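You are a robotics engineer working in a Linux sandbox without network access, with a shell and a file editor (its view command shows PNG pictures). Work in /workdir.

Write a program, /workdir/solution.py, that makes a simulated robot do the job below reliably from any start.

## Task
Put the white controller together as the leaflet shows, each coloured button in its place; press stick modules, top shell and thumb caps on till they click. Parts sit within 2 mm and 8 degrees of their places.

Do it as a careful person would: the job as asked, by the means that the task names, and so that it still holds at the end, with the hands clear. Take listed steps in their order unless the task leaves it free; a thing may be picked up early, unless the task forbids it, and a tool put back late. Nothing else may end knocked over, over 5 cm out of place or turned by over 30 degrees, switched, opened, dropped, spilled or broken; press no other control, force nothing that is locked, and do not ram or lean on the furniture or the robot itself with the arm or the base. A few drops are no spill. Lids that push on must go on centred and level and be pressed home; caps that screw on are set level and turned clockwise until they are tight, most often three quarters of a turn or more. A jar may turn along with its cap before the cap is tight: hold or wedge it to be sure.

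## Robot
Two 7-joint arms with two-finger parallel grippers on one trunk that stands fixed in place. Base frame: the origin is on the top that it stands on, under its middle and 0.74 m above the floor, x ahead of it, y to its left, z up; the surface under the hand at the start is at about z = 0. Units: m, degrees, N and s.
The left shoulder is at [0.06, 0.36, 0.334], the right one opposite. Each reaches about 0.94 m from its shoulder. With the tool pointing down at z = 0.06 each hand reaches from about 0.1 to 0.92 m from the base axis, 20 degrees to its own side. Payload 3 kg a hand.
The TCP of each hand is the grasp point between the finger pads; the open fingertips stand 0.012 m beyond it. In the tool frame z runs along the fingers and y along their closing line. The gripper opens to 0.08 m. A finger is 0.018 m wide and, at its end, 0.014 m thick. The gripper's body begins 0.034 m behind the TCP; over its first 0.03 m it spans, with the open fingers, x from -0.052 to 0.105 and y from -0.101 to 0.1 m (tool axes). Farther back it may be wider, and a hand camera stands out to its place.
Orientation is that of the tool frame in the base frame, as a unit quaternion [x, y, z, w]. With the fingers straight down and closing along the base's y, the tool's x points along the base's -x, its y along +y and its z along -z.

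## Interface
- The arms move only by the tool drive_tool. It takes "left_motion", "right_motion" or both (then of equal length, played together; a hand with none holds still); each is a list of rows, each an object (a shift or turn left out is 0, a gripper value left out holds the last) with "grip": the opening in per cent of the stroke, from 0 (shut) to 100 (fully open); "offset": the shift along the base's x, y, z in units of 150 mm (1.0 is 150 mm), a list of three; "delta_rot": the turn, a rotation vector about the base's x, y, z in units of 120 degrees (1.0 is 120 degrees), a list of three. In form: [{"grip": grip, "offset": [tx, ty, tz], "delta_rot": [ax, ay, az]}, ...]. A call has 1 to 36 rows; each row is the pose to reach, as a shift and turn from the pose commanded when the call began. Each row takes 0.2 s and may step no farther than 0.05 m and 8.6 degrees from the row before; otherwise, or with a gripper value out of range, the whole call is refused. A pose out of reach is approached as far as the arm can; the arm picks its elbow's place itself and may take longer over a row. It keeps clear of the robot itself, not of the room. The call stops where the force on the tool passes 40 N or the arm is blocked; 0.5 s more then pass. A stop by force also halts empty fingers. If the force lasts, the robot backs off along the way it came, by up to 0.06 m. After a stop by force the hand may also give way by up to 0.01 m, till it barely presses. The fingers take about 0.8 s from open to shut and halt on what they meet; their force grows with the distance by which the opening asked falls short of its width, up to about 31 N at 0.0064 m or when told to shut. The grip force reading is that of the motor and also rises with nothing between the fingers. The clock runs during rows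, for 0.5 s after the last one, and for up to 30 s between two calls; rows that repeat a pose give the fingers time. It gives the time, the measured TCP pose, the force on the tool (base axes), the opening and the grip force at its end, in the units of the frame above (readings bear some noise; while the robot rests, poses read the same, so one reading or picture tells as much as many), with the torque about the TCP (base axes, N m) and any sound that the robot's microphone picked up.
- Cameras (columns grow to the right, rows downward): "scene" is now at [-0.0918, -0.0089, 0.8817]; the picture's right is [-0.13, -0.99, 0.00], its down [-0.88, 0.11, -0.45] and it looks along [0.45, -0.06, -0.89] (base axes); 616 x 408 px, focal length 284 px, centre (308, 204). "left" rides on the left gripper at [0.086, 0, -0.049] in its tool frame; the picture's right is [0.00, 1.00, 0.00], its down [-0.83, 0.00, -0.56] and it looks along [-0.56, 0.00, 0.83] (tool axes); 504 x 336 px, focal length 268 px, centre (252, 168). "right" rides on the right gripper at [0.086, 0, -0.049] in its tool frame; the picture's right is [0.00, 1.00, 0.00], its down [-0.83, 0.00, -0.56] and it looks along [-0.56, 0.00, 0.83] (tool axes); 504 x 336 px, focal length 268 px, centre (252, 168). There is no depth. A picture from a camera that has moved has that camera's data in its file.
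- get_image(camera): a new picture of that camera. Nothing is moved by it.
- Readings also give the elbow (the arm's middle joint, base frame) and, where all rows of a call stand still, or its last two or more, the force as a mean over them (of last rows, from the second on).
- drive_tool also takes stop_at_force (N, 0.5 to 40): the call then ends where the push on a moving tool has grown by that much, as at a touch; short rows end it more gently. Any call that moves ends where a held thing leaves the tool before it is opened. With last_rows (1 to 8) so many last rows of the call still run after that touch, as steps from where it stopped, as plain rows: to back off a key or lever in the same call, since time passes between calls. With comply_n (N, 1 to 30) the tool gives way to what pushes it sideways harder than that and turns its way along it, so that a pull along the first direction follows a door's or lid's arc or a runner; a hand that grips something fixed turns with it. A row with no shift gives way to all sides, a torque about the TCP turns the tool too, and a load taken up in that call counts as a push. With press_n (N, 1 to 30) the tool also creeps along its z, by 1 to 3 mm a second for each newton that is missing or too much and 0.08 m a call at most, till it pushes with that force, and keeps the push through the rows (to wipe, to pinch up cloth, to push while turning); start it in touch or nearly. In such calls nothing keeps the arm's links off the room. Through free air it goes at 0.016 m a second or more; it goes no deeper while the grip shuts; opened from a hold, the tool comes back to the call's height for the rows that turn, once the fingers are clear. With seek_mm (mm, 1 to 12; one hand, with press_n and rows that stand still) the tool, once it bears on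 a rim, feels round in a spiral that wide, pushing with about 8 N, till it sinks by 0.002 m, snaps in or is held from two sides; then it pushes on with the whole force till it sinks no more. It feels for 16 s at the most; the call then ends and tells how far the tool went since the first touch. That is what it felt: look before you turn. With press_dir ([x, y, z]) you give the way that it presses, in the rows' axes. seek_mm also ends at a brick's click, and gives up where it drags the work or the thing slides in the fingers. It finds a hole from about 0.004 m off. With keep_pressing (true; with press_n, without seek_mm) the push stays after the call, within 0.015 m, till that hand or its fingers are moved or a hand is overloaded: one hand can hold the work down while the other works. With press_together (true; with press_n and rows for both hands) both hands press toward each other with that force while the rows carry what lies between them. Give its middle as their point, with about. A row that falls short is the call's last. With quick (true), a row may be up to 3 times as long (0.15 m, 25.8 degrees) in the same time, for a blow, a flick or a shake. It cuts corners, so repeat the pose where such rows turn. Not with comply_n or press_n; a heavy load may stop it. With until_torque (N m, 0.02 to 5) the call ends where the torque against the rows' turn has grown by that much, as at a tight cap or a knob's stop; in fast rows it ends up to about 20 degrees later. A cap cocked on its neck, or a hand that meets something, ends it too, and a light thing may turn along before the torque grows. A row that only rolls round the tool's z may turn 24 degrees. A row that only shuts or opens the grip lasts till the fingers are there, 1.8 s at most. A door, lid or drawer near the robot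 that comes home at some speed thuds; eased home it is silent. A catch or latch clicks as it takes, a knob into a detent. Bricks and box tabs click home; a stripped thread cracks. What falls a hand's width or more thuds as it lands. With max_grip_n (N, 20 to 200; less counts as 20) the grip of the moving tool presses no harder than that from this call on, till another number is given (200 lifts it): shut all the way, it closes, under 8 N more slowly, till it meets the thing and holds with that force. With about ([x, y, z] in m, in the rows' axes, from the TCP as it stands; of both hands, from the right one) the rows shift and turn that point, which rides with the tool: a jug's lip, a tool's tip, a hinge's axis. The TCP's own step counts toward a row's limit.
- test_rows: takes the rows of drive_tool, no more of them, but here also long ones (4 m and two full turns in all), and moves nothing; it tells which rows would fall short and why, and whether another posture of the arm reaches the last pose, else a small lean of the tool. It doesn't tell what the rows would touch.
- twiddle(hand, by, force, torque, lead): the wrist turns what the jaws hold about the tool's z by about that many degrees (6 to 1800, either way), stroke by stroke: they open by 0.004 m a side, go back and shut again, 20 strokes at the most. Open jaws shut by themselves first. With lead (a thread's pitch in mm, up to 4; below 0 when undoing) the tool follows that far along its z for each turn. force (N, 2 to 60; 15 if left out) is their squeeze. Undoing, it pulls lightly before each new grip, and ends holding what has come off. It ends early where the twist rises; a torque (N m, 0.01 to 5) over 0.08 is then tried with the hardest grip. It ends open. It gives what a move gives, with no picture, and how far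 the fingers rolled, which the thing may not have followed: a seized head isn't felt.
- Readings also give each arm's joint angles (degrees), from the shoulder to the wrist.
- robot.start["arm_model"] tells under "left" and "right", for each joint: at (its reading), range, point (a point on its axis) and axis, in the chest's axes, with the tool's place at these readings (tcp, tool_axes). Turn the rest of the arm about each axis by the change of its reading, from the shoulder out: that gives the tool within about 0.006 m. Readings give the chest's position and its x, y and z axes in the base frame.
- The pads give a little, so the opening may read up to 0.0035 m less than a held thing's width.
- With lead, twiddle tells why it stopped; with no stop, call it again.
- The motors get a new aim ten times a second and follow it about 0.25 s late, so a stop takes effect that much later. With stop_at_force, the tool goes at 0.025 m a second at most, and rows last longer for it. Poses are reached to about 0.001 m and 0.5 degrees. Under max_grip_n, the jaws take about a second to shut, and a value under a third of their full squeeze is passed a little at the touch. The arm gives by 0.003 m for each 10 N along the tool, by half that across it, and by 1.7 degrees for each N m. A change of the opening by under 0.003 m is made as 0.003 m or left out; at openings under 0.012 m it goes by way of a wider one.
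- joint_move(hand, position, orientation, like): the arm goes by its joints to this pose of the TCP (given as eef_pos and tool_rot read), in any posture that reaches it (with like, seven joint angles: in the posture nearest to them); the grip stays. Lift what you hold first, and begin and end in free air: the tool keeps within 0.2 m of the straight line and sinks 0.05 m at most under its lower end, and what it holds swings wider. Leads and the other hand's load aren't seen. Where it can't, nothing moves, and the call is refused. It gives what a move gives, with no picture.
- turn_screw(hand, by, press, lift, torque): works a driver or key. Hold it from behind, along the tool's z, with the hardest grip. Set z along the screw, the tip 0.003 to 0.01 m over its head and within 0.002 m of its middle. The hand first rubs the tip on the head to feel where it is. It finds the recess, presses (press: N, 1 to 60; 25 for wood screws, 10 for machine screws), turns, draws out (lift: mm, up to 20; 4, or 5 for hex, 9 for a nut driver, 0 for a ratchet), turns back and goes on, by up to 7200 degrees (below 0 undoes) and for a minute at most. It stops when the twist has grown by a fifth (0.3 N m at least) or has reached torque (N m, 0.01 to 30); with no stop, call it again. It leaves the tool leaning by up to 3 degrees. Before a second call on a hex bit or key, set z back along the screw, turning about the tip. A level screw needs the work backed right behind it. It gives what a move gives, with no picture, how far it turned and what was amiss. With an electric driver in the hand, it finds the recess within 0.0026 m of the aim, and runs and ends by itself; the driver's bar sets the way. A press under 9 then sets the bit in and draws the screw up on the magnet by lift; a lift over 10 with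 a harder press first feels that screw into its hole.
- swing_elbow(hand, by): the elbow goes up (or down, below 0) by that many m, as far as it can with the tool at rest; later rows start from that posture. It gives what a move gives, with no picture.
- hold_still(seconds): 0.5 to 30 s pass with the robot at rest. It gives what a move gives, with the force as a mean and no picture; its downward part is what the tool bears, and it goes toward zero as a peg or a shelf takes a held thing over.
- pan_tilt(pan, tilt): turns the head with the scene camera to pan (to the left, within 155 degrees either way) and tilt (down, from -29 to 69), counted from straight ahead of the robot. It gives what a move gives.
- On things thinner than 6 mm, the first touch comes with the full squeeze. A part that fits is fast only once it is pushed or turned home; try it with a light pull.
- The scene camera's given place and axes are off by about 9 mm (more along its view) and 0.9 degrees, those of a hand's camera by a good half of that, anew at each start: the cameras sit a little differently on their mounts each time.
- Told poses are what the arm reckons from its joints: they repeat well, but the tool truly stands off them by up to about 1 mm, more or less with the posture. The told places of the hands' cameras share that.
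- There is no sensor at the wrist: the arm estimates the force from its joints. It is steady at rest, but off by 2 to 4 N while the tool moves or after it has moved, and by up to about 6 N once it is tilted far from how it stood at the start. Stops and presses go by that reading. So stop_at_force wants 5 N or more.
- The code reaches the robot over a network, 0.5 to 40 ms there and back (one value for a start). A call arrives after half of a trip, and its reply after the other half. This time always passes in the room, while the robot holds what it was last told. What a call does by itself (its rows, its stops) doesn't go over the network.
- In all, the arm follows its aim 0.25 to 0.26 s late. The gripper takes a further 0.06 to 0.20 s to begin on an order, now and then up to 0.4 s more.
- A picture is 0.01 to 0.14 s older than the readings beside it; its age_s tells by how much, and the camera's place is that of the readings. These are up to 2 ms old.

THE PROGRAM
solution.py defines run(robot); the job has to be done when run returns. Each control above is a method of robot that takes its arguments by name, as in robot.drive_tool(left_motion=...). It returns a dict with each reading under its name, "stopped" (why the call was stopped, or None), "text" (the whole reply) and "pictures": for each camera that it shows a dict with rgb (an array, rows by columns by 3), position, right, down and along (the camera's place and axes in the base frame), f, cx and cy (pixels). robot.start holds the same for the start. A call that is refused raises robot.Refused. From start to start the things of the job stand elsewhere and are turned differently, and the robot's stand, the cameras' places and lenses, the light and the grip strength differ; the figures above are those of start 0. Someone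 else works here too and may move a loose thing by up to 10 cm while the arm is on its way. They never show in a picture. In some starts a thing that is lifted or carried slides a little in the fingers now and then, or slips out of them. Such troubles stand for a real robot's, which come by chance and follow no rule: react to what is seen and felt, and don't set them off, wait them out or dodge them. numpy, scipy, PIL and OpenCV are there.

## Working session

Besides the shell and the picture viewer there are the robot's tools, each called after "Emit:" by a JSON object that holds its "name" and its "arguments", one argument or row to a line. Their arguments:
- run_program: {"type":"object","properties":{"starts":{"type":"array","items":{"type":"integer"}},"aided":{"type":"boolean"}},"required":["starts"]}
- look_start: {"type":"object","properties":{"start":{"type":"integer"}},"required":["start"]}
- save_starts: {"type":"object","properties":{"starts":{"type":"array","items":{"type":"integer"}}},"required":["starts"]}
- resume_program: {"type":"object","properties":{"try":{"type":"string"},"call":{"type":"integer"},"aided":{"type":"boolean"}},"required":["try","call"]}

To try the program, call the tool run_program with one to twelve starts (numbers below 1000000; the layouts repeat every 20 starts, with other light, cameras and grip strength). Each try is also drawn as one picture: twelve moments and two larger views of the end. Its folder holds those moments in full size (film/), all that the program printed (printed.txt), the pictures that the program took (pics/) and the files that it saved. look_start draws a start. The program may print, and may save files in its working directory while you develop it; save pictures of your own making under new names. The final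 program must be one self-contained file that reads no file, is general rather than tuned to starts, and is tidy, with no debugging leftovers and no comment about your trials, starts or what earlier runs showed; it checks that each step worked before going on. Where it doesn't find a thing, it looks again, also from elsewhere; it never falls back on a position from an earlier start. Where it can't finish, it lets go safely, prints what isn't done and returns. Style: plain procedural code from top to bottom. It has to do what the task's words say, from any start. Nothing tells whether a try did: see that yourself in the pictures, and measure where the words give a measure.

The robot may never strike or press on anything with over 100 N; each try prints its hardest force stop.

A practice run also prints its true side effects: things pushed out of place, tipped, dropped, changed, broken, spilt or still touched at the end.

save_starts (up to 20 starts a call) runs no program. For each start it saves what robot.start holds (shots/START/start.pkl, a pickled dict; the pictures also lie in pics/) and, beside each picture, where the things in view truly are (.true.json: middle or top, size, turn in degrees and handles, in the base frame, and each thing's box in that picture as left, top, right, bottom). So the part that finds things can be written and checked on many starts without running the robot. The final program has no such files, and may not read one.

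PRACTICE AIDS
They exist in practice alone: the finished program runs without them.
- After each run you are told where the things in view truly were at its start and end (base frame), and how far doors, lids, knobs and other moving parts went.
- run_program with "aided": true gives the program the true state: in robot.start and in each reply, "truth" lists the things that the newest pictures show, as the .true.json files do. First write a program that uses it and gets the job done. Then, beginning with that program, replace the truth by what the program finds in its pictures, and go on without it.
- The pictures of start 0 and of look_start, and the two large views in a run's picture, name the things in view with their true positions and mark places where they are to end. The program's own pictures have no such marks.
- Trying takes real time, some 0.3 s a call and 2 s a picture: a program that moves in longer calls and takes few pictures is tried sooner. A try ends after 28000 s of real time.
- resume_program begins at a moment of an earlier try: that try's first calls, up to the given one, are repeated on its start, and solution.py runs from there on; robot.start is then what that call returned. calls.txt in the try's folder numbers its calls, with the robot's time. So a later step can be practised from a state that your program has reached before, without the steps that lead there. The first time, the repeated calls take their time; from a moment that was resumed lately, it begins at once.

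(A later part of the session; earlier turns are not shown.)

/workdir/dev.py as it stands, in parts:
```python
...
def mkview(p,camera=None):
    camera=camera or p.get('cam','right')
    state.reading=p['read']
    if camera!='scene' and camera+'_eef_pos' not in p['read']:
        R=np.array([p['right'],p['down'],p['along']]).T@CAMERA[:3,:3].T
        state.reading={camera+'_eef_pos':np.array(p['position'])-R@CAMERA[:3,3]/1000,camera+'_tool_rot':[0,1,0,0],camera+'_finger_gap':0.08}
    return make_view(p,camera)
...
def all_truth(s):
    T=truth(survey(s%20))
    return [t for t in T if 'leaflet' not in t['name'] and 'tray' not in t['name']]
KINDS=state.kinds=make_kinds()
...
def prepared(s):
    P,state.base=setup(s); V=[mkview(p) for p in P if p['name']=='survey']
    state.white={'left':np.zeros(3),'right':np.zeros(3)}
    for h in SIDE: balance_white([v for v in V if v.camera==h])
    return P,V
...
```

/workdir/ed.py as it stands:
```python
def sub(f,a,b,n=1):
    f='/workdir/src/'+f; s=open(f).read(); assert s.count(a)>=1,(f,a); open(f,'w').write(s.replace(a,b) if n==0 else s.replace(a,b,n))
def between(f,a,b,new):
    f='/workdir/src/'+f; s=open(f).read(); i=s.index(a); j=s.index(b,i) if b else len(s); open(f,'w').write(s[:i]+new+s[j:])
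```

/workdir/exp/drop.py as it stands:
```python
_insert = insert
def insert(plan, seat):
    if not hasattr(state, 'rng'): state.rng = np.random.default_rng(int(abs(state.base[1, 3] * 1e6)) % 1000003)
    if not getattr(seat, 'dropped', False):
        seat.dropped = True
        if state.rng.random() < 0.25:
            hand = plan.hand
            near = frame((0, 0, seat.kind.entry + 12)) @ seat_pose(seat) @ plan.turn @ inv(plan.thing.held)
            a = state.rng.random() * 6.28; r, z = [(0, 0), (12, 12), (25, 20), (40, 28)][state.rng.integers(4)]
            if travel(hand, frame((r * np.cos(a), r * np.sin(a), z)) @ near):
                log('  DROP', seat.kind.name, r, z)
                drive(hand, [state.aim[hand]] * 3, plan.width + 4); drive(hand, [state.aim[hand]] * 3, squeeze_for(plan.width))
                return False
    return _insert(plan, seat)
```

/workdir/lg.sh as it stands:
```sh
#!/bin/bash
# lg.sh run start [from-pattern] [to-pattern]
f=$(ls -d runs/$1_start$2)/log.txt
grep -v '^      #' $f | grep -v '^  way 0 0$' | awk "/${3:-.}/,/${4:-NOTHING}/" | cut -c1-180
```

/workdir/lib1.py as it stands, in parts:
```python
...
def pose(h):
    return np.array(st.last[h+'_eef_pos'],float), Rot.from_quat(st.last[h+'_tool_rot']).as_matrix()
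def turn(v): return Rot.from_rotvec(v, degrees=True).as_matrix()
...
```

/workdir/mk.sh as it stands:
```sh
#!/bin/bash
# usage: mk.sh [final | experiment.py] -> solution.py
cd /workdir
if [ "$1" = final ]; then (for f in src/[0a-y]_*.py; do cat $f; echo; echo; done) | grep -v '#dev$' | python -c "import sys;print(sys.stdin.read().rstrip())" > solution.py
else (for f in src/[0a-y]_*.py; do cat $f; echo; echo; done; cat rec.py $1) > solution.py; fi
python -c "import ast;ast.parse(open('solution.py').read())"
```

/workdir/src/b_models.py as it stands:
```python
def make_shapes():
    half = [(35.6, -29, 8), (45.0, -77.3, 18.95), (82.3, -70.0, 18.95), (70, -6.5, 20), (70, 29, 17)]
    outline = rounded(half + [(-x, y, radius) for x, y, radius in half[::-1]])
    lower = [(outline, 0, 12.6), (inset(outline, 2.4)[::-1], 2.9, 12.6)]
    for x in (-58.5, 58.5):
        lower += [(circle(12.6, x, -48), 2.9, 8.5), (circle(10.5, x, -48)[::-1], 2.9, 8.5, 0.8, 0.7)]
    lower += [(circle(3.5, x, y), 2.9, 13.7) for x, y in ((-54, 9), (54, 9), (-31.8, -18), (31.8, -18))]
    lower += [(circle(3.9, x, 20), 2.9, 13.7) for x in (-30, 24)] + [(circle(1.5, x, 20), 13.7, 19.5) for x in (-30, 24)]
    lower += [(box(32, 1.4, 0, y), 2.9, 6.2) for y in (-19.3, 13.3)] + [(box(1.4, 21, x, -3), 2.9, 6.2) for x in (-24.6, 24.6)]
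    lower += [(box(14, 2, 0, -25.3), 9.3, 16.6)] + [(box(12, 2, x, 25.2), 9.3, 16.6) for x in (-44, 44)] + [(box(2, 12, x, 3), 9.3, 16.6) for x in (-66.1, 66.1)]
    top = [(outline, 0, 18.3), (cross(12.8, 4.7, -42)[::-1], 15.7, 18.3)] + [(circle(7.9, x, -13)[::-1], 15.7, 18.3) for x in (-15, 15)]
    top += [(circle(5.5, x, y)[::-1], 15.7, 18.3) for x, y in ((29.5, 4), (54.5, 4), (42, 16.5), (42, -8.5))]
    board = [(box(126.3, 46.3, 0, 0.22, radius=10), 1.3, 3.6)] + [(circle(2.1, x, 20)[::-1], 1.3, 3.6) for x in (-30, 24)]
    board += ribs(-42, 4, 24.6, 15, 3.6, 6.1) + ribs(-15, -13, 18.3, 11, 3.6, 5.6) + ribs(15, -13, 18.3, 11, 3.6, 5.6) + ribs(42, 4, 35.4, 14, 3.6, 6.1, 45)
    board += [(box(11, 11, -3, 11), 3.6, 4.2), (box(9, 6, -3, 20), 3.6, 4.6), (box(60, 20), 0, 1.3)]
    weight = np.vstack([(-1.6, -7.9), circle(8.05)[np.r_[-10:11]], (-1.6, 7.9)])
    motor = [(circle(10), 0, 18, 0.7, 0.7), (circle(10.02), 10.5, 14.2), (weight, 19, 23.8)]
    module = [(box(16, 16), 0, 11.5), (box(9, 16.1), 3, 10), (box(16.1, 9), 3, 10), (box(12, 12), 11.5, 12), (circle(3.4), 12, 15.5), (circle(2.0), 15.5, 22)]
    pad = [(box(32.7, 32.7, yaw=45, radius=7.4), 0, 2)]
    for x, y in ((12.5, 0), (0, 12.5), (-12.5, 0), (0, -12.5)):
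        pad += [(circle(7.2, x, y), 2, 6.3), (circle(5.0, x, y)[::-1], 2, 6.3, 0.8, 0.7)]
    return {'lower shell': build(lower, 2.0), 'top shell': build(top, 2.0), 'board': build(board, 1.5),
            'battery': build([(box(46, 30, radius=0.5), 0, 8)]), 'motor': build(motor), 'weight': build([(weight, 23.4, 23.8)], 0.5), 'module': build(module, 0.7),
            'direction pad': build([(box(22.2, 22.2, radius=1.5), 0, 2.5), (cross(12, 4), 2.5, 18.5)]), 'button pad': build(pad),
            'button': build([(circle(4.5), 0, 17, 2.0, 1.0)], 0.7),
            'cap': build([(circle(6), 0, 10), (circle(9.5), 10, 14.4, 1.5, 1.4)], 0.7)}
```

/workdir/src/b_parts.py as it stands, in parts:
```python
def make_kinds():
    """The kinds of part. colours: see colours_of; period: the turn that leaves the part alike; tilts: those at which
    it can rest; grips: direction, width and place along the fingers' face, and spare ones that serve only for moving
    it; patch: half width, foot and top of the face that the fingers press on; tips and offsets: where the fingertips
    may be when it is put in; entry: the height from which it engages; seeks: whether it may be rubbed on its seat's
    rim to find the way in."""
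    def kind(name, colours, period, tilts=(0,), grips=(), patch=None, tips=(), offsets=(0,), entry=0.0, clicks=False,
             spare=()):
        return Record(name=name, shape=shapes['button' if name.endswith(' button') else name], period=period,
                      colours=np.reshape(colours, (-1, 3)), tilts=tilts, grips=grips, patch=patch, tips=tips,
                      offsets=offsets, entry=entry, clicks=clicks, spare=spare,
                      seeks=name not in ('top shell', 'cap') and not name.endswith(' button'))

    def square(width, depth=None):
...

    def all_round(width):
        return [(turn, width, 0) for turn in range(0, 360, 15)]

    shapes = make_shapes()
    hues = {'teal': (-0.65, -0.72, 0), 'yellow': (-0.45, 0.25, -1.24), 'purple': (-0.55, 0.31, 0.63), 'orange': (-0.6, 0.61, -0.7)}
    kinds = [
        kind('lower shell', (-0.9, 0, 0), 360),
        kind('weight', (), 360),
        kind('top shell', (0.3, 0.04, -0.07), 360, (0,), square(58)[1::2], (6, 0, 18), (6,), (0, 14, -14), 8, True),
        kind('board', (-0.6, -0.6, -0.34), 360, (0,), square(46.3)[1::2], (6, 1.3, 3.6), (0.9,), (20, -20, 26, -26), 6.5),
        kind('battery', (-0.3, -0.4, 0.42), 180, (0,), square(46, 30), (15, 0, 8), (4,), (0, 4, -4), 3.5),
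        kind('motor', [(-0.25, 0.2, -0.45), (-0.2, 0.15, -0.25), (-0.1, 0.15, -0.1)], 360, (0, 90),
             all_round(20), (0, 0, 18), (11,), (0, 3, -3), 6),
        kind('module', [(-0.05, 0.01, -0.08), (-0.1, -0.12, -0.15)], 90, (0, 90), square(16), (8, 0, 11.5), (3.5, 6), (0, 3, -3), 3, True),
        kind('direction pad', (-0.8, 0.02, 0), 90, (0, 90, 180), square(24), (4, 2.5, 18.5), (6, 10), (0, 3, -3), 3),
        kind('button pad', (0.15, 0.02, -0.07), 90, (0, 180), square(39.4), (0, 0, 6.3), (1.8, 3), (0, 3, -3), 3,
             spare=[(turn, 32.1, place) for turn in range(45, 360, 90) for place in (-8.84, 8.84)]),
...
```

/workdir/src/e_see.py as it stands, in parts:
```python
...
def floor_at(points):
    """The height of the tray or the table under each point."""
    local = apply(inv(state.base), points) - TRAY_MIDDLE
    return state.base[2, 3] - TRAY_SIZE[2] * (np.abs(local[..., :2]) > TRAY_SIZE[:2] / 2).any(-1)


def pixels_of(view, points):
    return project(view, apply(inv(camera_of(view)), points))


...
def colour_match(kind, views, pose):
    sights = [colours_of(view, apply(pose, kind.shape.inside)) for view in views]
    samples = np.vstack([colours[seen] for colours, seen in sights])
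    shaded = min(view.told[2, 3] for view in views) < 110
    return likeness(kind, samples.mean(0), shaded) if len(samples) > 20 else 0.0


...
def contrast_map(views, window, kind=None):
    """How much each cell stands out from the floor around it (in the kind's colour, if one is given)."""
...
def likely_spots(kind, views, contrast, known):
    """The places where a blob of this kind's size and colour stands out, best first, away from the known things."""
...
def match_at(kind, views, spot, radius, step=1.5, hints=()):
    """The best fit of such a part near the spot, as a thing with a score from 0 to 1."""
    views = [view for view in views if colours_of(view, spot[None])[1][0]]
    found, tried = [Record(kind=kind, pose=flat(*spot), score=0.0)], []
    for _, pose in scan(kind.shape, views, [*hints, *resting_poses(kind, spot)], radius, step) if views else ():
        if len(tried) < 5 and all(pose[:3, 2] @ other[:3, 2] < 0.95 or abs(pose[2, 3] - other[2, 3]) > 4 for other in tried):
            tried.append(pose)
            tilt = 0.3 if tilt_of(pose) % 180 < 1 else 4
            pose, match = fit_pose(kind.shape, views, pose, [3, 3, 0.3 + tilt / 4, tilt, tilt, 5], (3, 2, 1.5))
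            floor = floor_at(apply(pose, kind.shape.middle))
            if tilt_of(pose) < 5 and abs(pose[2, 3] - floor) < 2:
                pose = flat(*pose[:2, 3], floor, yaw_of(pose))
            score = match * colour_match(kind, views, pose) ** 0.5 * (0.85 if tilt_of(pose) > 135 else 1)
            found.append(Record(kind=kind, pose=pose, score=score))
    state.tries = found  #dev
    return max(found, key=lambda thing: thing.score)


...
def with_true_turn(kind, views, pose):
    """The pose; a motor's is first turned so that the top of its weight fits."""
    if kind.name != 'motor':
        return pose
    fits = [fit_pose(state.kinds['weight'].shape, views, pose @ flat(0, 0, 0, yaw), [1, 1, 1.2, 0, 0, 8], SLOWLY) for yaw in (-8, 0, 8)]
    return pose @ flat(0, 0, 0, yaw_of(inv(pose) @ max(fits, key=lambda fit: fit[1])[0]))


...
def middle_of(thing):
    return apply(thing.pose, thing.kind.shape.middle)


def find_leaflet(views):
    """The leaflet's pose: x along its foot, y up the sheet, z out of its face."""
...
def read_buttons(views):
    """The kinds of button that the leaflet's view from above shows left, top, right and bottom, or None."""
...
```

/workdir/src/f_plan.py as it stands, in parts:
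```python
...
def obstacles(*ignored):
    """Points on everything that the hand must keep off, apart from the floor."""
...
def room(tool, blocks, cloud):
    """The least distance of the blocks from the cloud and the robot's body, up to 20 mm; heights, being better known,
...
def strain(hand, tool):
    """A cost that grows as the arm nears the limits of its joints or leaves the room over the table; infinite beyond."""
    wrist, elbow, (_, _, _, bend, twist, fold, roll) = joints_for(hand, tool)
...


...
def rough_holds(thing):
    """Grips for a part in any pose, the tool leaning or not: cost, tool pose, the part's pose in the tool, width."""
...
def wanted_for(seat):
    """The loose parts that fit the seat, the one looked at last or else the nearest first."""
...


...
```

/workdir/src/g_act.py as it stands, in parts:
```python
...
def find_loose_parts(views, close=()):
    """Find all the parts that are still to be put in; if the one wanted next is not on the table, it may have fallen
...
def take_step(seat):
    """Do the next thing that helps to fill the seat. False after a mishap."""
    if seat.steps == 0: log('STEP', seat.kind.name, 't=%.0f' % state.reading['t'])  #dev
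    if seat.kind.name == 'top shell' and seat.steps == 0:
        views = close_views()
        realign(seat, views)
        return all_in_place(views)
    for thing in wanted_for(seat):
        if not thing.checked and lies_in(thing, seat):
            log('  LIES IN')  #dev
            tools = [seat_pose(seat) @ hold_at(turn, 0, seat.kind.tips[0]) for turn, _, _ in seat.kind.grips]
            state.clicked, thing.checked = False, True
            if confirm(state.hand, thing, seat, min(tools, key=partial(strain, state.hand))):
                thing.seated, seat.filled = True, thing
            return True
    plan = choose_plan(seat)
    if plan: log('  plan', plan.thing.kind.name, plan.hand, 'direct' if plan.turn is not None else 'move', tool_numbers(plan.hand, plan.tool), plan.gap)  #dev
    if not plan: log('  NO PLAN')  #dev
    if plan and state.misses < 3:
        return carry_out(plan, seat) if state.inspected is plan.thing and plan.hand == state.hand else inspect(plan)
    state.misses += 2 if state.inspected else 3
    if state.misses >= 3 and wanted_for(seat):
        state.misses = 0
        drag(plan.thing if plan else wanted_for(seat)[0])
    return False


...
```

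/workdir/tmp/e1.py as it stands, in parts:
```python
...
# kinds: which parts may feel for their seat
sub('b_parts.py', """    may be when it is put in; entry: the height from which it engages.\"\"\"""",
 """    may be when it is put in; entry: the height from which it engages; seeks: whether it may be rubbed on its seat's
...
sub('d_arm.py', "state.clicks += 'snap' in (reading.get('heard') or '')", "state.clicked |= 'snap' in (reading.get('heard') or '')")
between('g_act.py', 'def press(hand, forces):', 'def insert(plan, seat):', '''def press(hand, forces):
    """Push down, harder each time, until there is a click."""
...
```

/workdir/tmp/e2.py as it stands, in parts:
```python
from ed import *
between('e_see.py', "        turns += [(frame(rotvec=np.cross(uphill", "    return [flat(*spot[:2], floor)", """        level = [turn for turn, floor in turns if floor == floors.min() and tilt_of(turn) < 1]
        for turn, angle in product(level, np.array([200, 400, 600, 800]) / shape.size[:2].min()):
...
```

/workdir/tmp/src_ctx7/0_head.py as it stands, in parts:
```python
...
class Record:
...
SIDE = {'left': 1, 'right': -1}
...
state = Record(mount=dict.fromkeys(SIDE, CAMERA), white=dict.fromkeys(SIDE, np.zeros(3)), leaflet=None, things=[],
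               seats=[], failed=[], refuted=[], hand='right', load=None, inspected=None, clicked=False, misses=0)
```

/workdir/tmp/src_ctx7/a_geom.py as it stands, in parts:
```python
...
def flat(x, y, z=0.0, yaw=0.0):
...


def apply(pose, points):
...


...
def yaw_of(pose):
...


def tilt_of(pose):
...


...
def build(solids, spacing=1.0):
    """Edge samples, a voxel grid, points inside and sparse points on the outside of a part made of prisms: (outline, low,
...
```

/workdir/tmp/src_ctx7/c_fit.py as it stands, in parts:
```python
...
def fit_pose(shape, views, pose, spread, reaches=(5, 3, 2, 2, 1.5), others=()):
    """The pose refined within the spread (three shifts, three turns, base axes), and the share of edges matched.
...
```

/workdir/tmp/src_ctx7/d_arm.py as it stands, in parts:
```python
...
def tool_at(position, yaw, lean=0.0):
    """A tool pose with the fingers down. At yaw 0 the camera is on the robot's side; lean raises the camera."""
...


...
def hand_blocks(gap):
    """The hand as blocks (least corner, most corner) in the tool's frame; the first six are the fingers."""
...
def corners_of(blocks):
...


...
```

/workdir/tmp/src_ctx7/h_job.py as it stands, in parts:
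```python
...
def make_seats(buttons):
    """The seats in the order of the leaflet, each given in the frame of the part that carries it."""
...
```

```bash
cd /workdir && ./lg.sh 025 38 'STEP board' 'STEP module' | grep -v way | head; ./lg.sh 025 38 | grep 'found board'; cat > t29.py <<'E'
from dev import *
import dev
dev.log=lambda *a:None
s=38
P,V=prepared(s); L=[mkview(p) for p in P if p['name'] in('leaflet','dots')]
state.leaflet,m=find_leaflet(L[:2]); b=read_buttons(L); state.seats=make_seats(b)
state.things=[Record(kind=KINDS['lower shell'],pose=state.base,seated=True)]
find_loose_parts(V); state.hand='right'; state.aim={h:tool_at((400,0,100),45) for h in SIDE}
print([t for t in all_truth(s) if 'board' in t['name']])
thing=[t for t in state.things if t.kind.name=='board'][0]; print(thing.pose, state.base[2,3])
cloud=obstacles(thing)
H=list(rough_holds(thing)); print(len(H))
for cost,tool,held,width,lean in sorted(H,key=lambda h:h[0])[:400:12]:
    c=apply(tool,corners_of(hand_blocks(width+10)))
    print('%.1f'%cost,lean,tool[:3,3],[round(strain(h,tool),1) for h in SIDE],room(tool,hand_blocks(width+10),cloud),room(tool,hand_blocks(width+1),cloud),(c[:,2]-floor_at(c)).min())
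E
python t29.py
```

```text
STEP board t=251
  plan board right move [235.64 209.64  20.38   0.     0.     0.   110.25] 56.3
  seen board [232.98 213.19  10.23] moved [-1.77  1.75  0.  ] tilt 0.0 yaw 109 score 0.44
  plan board right move [233.91 211.23  20.38   0.     0.     0.   108.85] 56.3
  taken 0.54 [-1.06 -0.36 -0.16] gap 44.9
  put down [225.96 209.48  19.98   0.     0.     0.   240.  ] tilt 8.537736462515939e-07
  held 0.52 [ 0.21  0.01 -0.11] [-0.15  0.14  0.1 ]
  plan board right direct [235.18 224.9   20.08   0.     0.     0.    59.75] 56.3
  seen board [223.96 207.41  10.23] moved [-1.33 -0.1   0.  ] tilt 0.0 yaw -121 score 0.53
  plan board right direct [234.2  224.62  20.08   0.     0.     0.    58.83] 56.3
  found board [234.75 211.44  10.23] tilt 0 score 0.73
[{'name': 'controller board', 'centre': [0.233, 0.214, 0.011], 'size': [0.126, 0.046, 0.007], 'yaw': 109.0, 'tilt': 0, 'foot_top_z': [0.007, 0.014]}]
[[ -0.34  -0.94   0.03 231.94]
 [  0.94  -0.34   0.05 213.31]
 [ -0.04   0.05   1.     4.13]
 [  0.     0.     0.     1.  ]] 7.246924545158629
85
2.3 0 [231.33 215.31  15.48] [inf, np.float64(0.1)] -1.0 -1.0 -3.769109560687637
3.0 0 [234.08 207.8   15.48] [inf, np.float64(0.1)] -1.0 -1.0 -3.769109560687637
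3.7 0 [228.58 222.83  15.48] [inf, np.float64(0.1)] -1.0 -1.0 -3.769109560687637
4.3 13 [232.7  211.56  17.19] [inf, np.float64(0.1)] -1.0 -1.0 -3.769109560687637
4.8 -11 [229.27 220.95  16.97] [inf, np.float64(0.3)] -1.0 -1.0 -3.7691095606876353
5.7 -11 [233.39 209.68  16.97] [inf, np.float64(0.3)] -1.0 -1.0 -3.7691095606876353
6.4 13 [233.39 209.68  17.19] [inf, inf] -1.0 -1.0 -3.769109560687637
7.7 26 [232.7  211.56  18.21] [np.float64(3.1), np.float64(2.1)] -1.0 -1.0 -3.769109560687637
```

```bash
cd /workdir && python - <<'E'
from ed import *
sub('g_act.py','''    state.misses += 2 if state.inspected else 3
    if state.misses >= 3 and wanted_for(seat):
        state.misses = 0
''','''    state.misses += 2
    if state.misses >= 3 and wanted_for(seat):
        state.misses = 1
''')
sub('e_see.py','''            score = match * colour_match(kind, views, pose) ** 0.5 * (0.85 if tilt_of(pose) > 135 else 1)
''','''            points = apply(pose, kind.shape.sparse)
            likely = np.mean(points[:, 2] > floor_at(points) - 1.5) * (0.85 if tilt_of(pose) > 135 else 1)
            score = match * colour_match(kind, views, pose) ** 0.5 * likely
''')
E
cat t1.py | head -30; python t29.py | head -6
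```

```text
from dev import *
import sys, itertools
for s in map(int,sys.argv[1:]) if sys.argv[1:] else STARTS:
    P,V=prepared(s); t0=time.time()
    state.leaflet,m=find_leaflet([mkview(p) for p in P if p['name']=='leaflet'])
    known=[Record(kind=KINDS['lower shell'],pose=state.base)]
    T=all_truth(s); found=find_parts(V,ALL,known)
    rest=sorted([c for c in state.candidates if not any(overlap(c,f) for f in found)],key=lambda c:-c.score)[:3]
    print(s,'%.0f s'%(time.time()-t0),len(state.candidates),judge(found,T),'| spare',[(c.kind.name,round(float(c.score),2),*middle_of(c)[:2].round().astype(int).tolist()) for c in rest],flush=True)
[{'name': 'controller board', 'centre': [0.233, 0.214, 0.011], 'size': [0.126, 0.046, 0.007], 'yaw': 109.0, 'tilt': 0, 'foot_top_z': [0.007, 0.014]}]
[[ -0.37  -0.93  -0.01 233.23]
 [  0.93  -0.37   0.1  213.03]
 [ -0.1    0.03   0.99   6.69]
 [  0.     0.     0.     1.  ]] 7.246924545158629
362
```

```bash
cd /workdir && cat >> t29.py <<'E'
k=KINDS['board']
for spot in likely_spots(k,V,contrast_map(V,400,k),state.things[:1])[:2]:
    match_at(k,V,spot,40,3); print('spot',spot)
    for t in state.tries: print('  ',middle_of(t),'%.1f %.1f %.2f'%(yaw_of(t.pose),tilt_of(t.pose),t.score))
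print(fit_pose(k.shape,V,flat(233,214,7.2,109),[3,3,.4,.3,.3,5],(3,2,1.5)))
print([ (v.camera, pixels_of(v,np.array([[233,214,9.]]))[0].round()) for v in V])
E
python t29.py | tail -22
```

```text
8.4 26 [231.75 217.    17.47] [np.float64(3.5), np.float64(1.9)] -1.0 -1.0 -4.507615592186751
8.7 -32 [233.95 211.42  17.69] [inf, inf] -1.0 -1.0 -4.507615592186749
9.1 13 [236.14 205.83  16.46] [inf, np.float64(0.1)] -1.0 -1.0 -4.507615592186751
9.4 13 [229.55 222.58  16.46] [inf, inf] -1.0 -1.0 -4.507615592186751
9.8 39 [233.95 211.42  17.73] [inf, np.float64(0.1)] -1.0 -1.0 -4.507615592186751
10.3 -32 [229.55 222.58  17.69] [inf, inf] -1.0 -1.0 -4.507615592186749
10.8 51 [233.21 213.28  17.29] [inf, np.float64(0.4)] -1.0 -1.0 -4.5076155921867525
11.6 -22 [236.14 205.83  17.24] [np.float64(4.8), np.float64(0.8)] -1.0 -1.0 -4.507615592186751
13.1 51 [234.68 209.56  17.29] [inf, np.float64(0.4)] -1.0 -1.0 -4.5076155921867525
16.0 26 [237.61 202.11  17.47] [np.float64(2.4), np.float64(2.1)] -1.0 -1.0 -4.507615592186751
spot [231.5  227.66  16.25]
   [231.5  227.88  19.3 ] 0.0 0.0 0.00
   [231.83 213.39   7.19] 110.1 3.4 0.44
   [233.   213.26   9.74] 111.6 5.7 0.47
   [234.49 214.96  14.42] 112.9 10.4 0.47
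   [236.44 215.08  18.84] 114.5 14.1 0.46
   [249.2  260.64  20.64] -171.3 18.3 0.08
(array([[ -0.33,  -0.94,   0.  , 233.61],
       [  0.94,  -0.33,   0.  , 213.95],
       [  0.  ,   0.  ,   1.  ,   7.6 ],
       [  0.  ,   0.  ,   0.  ,   1.  ]]), 0.7403399932895182)
[('right', array([350., 615.])), ('right', array([356., 520.])), ('right', array([360., 416.])), ('left', array([133., 161.])), ('left', array([127.,  17.]))]
```

```bash
cd /workdir && python - <<'E'
from ed import *
sub('e_see.py','''        if len(tried) < 5 and all(pose[:3, 2] @ other[:3, 2] < 0.95 or abs(pose[2, 3] - other[2, 3]) > 4 for other in tried):
''','''        level = tilt_of(pose) < 1
        alike = [other for other in tried if pose[:3, 2] @ other[:3, 2] > 0.95 and abs(pose[2, 3] - other[2, 3]) < 4
                 and level == (tilt_of(other) < 1)]
        if not alike and (level or len(tried) < 5):
''')
E
(timeout 570 python t1.py 20 21 22 23 24  2>&1 | cut -c1-260 > tmp/a.txt &  timeout 570 python t1.py 26 27 35 36 38 2>&1 | cut -c1-260 > tmp/b.txt; wait); cat tmp/a.txt tmp/b.txt
```

```text
Traceback (most recent call last):
  File "/workdir/t1.py", line 7, in <module>
    T=all_truth(s); found=find_parts(V,ALL,known)
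                          ~~~~~~~~~~^^^^^^^^^^^^^
  File "/workdir/src/e_see.py", line 218, in find_parts
    for spot in likely_spots(kind, views, contrast_map(views, 400, kind) if large else contrast, known + sure)[:2 if large else 24]:
                ~~~~~~~~~~~~^^^^^^^^^^^^^^^^^^^^^^^^^^^^^^^^^^^^^^^^^^^^^^^^^^^^^^^^^^^^^^^^^^^^^^^^^^^^^^^^^^
  File "/workdir/src/e_see.py", line 96, in likely_spots
    ranks = [blob * colour_match(kind, views, frame(spot - kind.shape.middle)) for spot, blob in zip(points[peaks], blobs[peaks])]
                    ~~~~~~~~~~~~^^^^^^^^^^^^^^^^^^^^^^^^^^^^^^^^^^^^^^^^^^^^^^
  File "/workdir/src/e_see.py", line 41, in colour_match
    return likeness(kind, samples.mean(0), shaded) if len(samples) > 20 else 0.0
           ~~~~~~~~^^^^^^^^^^^^^^^^^^^^^^^^^^^^^^^
  File "/workdir/src/e_see.py", line 34, in likeness
    return 1 / (1 + 0.25 * np.min(misses, 0) ** 2) ** 2
                           ~~~~~~^^^^^^^^^^^
ValueError: zero-size array to reduction operation minimum which has no identity
Traceback (most recent call last):
  File "/workdir/t1.py", line 7, in <module>
    T=all_truth(s); found=find_parts(V,ALL,known)
                          ~~~~~~~~~~^^^^^^^^^^^^^
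  File "/workdir/src/e_see.py", line 218, in find_parts
    for spot in likely_spots(kind, views, contrast_map(views, 400, kind) if large else contrast, known + sure)[:2 if large else 24]:
                ~~~~~~~~~~~~^^^^^^^^^^^^^^^^^^^^^^^^^^^^^^^^^^^^^^^^^^^^^^^^^^^^^^^^^^^^^^^^^^^^^^^^^^^^^^^^^^
  File "/workdir/src/e_see.py", line 96, in likely_spots
    ranks = [blob * colour_match(kind, views, frame(spot - kind.shape.middle)) for spot, blob in zip(points[peaks], blobs[peaks])]
                    ~~~~~~~~~~~~^^^^^^^^^^^^^^^^^^^^^^^^^^^^^^^^^^^^^^^^^^^^^^
  File "/workdir/src/e_see.py", line 41, in colour_match
    return likeness(kind, samples.mean(0), shaded) if len(samples) > 20 else 0.0
           ~~~~~~~~^^^^^^^^^^^^^^^^^^^^^^^^^^^^^^^
  File "/workdir/src/e_see.py", line 34, in likeness
    return 1 / (1 + 0.25 * np.min(misses, 0) ** 2) ** 2
                           ~~~~~~^^^^^^^^^^^
ValueError: zero-size array to reduction operation minimum which has no identity
```

```bash
cd /workdir && python - <<'E'
from ed import *
sub('b_models.py',"'weight': build(","'motor mark': build(")
sub('b_parts.py',"        kind('weight', (), 360),\n","")
sub('b_parts.py',"offsets=offsets, entry=entry, clicks=clicks, spare=spare,","offsets=offsets, entry=entry, clicks=clicks, spare=spare, mark=shapes.get(name + ' mark'),")
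sub('b_parts.py','''    rim to find the way in."""''','''    rim to find the way in; mark: the piece of a round part that shows its turn."""''')
sub('e_see.py','''    """The pose; a motor's is first turned so that the top of its weight fits."""
    if kind.name != 'motor':
''','''    """The pose, turned so that the kind's mark fits, if it has one."""
    if kind.mark is None:
''')
sub('e_see.py',"state.kinds['weight'].shape","kind.mark")
E
(timeout 570 python t1.py 20 21 22 23 24  2>&1 | cut -c1-260 > tmp/a.txt &  timeout 570 python t1.py 26 27 35 36 38 2>&1 | cut -c1-260 > tmp/b.txt; wait); cat tmp/a.txt tmp/b.txt
```

```text
20 47 s 61  module 0.48; motor 0.45; module 0.44; | spare [('module', 0.3, 308, 52), ('module', 0.29, 472, 37), ('module', 0.27, 412, 294)]
21 61 s 77  motor 0.48; cap 0.48; motor 0.47; module 0.43; | spare [('cap', 0.3, 288, -34), ('module', 0.26, 236, -321), ('motor', 0.25, 103, -447)]
22 27 s 15  | spare []
23 19 s 15  | spare []
24 42 s 25  | spare [('motor', 0.28, 476, 233), ('motor', 0.24, 500, -128), ('motor', 0.23, 592, -272)]
26 29 s 39  module 0.48; | spare [('module', 0.29, 310, 14), ('module', 0.28, 227, -212), ('module', 0.25, 236, -187)]
27 51 s 39  motor 0.43; | spare [('motor', 0.25, 230, -189), ('motor', 0.25, 542, -225), ('motor', 0.18, 323, 320)]
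35 38 s 37  motor 0.47; | spare [('motor', 0.31, 108, -477), ('motor', 0.22, 589, -202), ('motor', 0.21, 362, 247)]
36 58 s 82  button pad 0.47; motor 0.50; module 0.49; module 0.45; | spare [('module', 0.31, 231, -226), ('module', 0.31, 232, -189), ('module', 0.24, 310, 52)]
38 34 s 40  module 0.48; | spare [('module', 0.3, 185, -220), ('module', 0.29, 350, 296), ('module', 0.23, 282, -268)]
```

```bash
cd /workdir && ./mk.sh exp/drop.py
```

```text
(no output)
```

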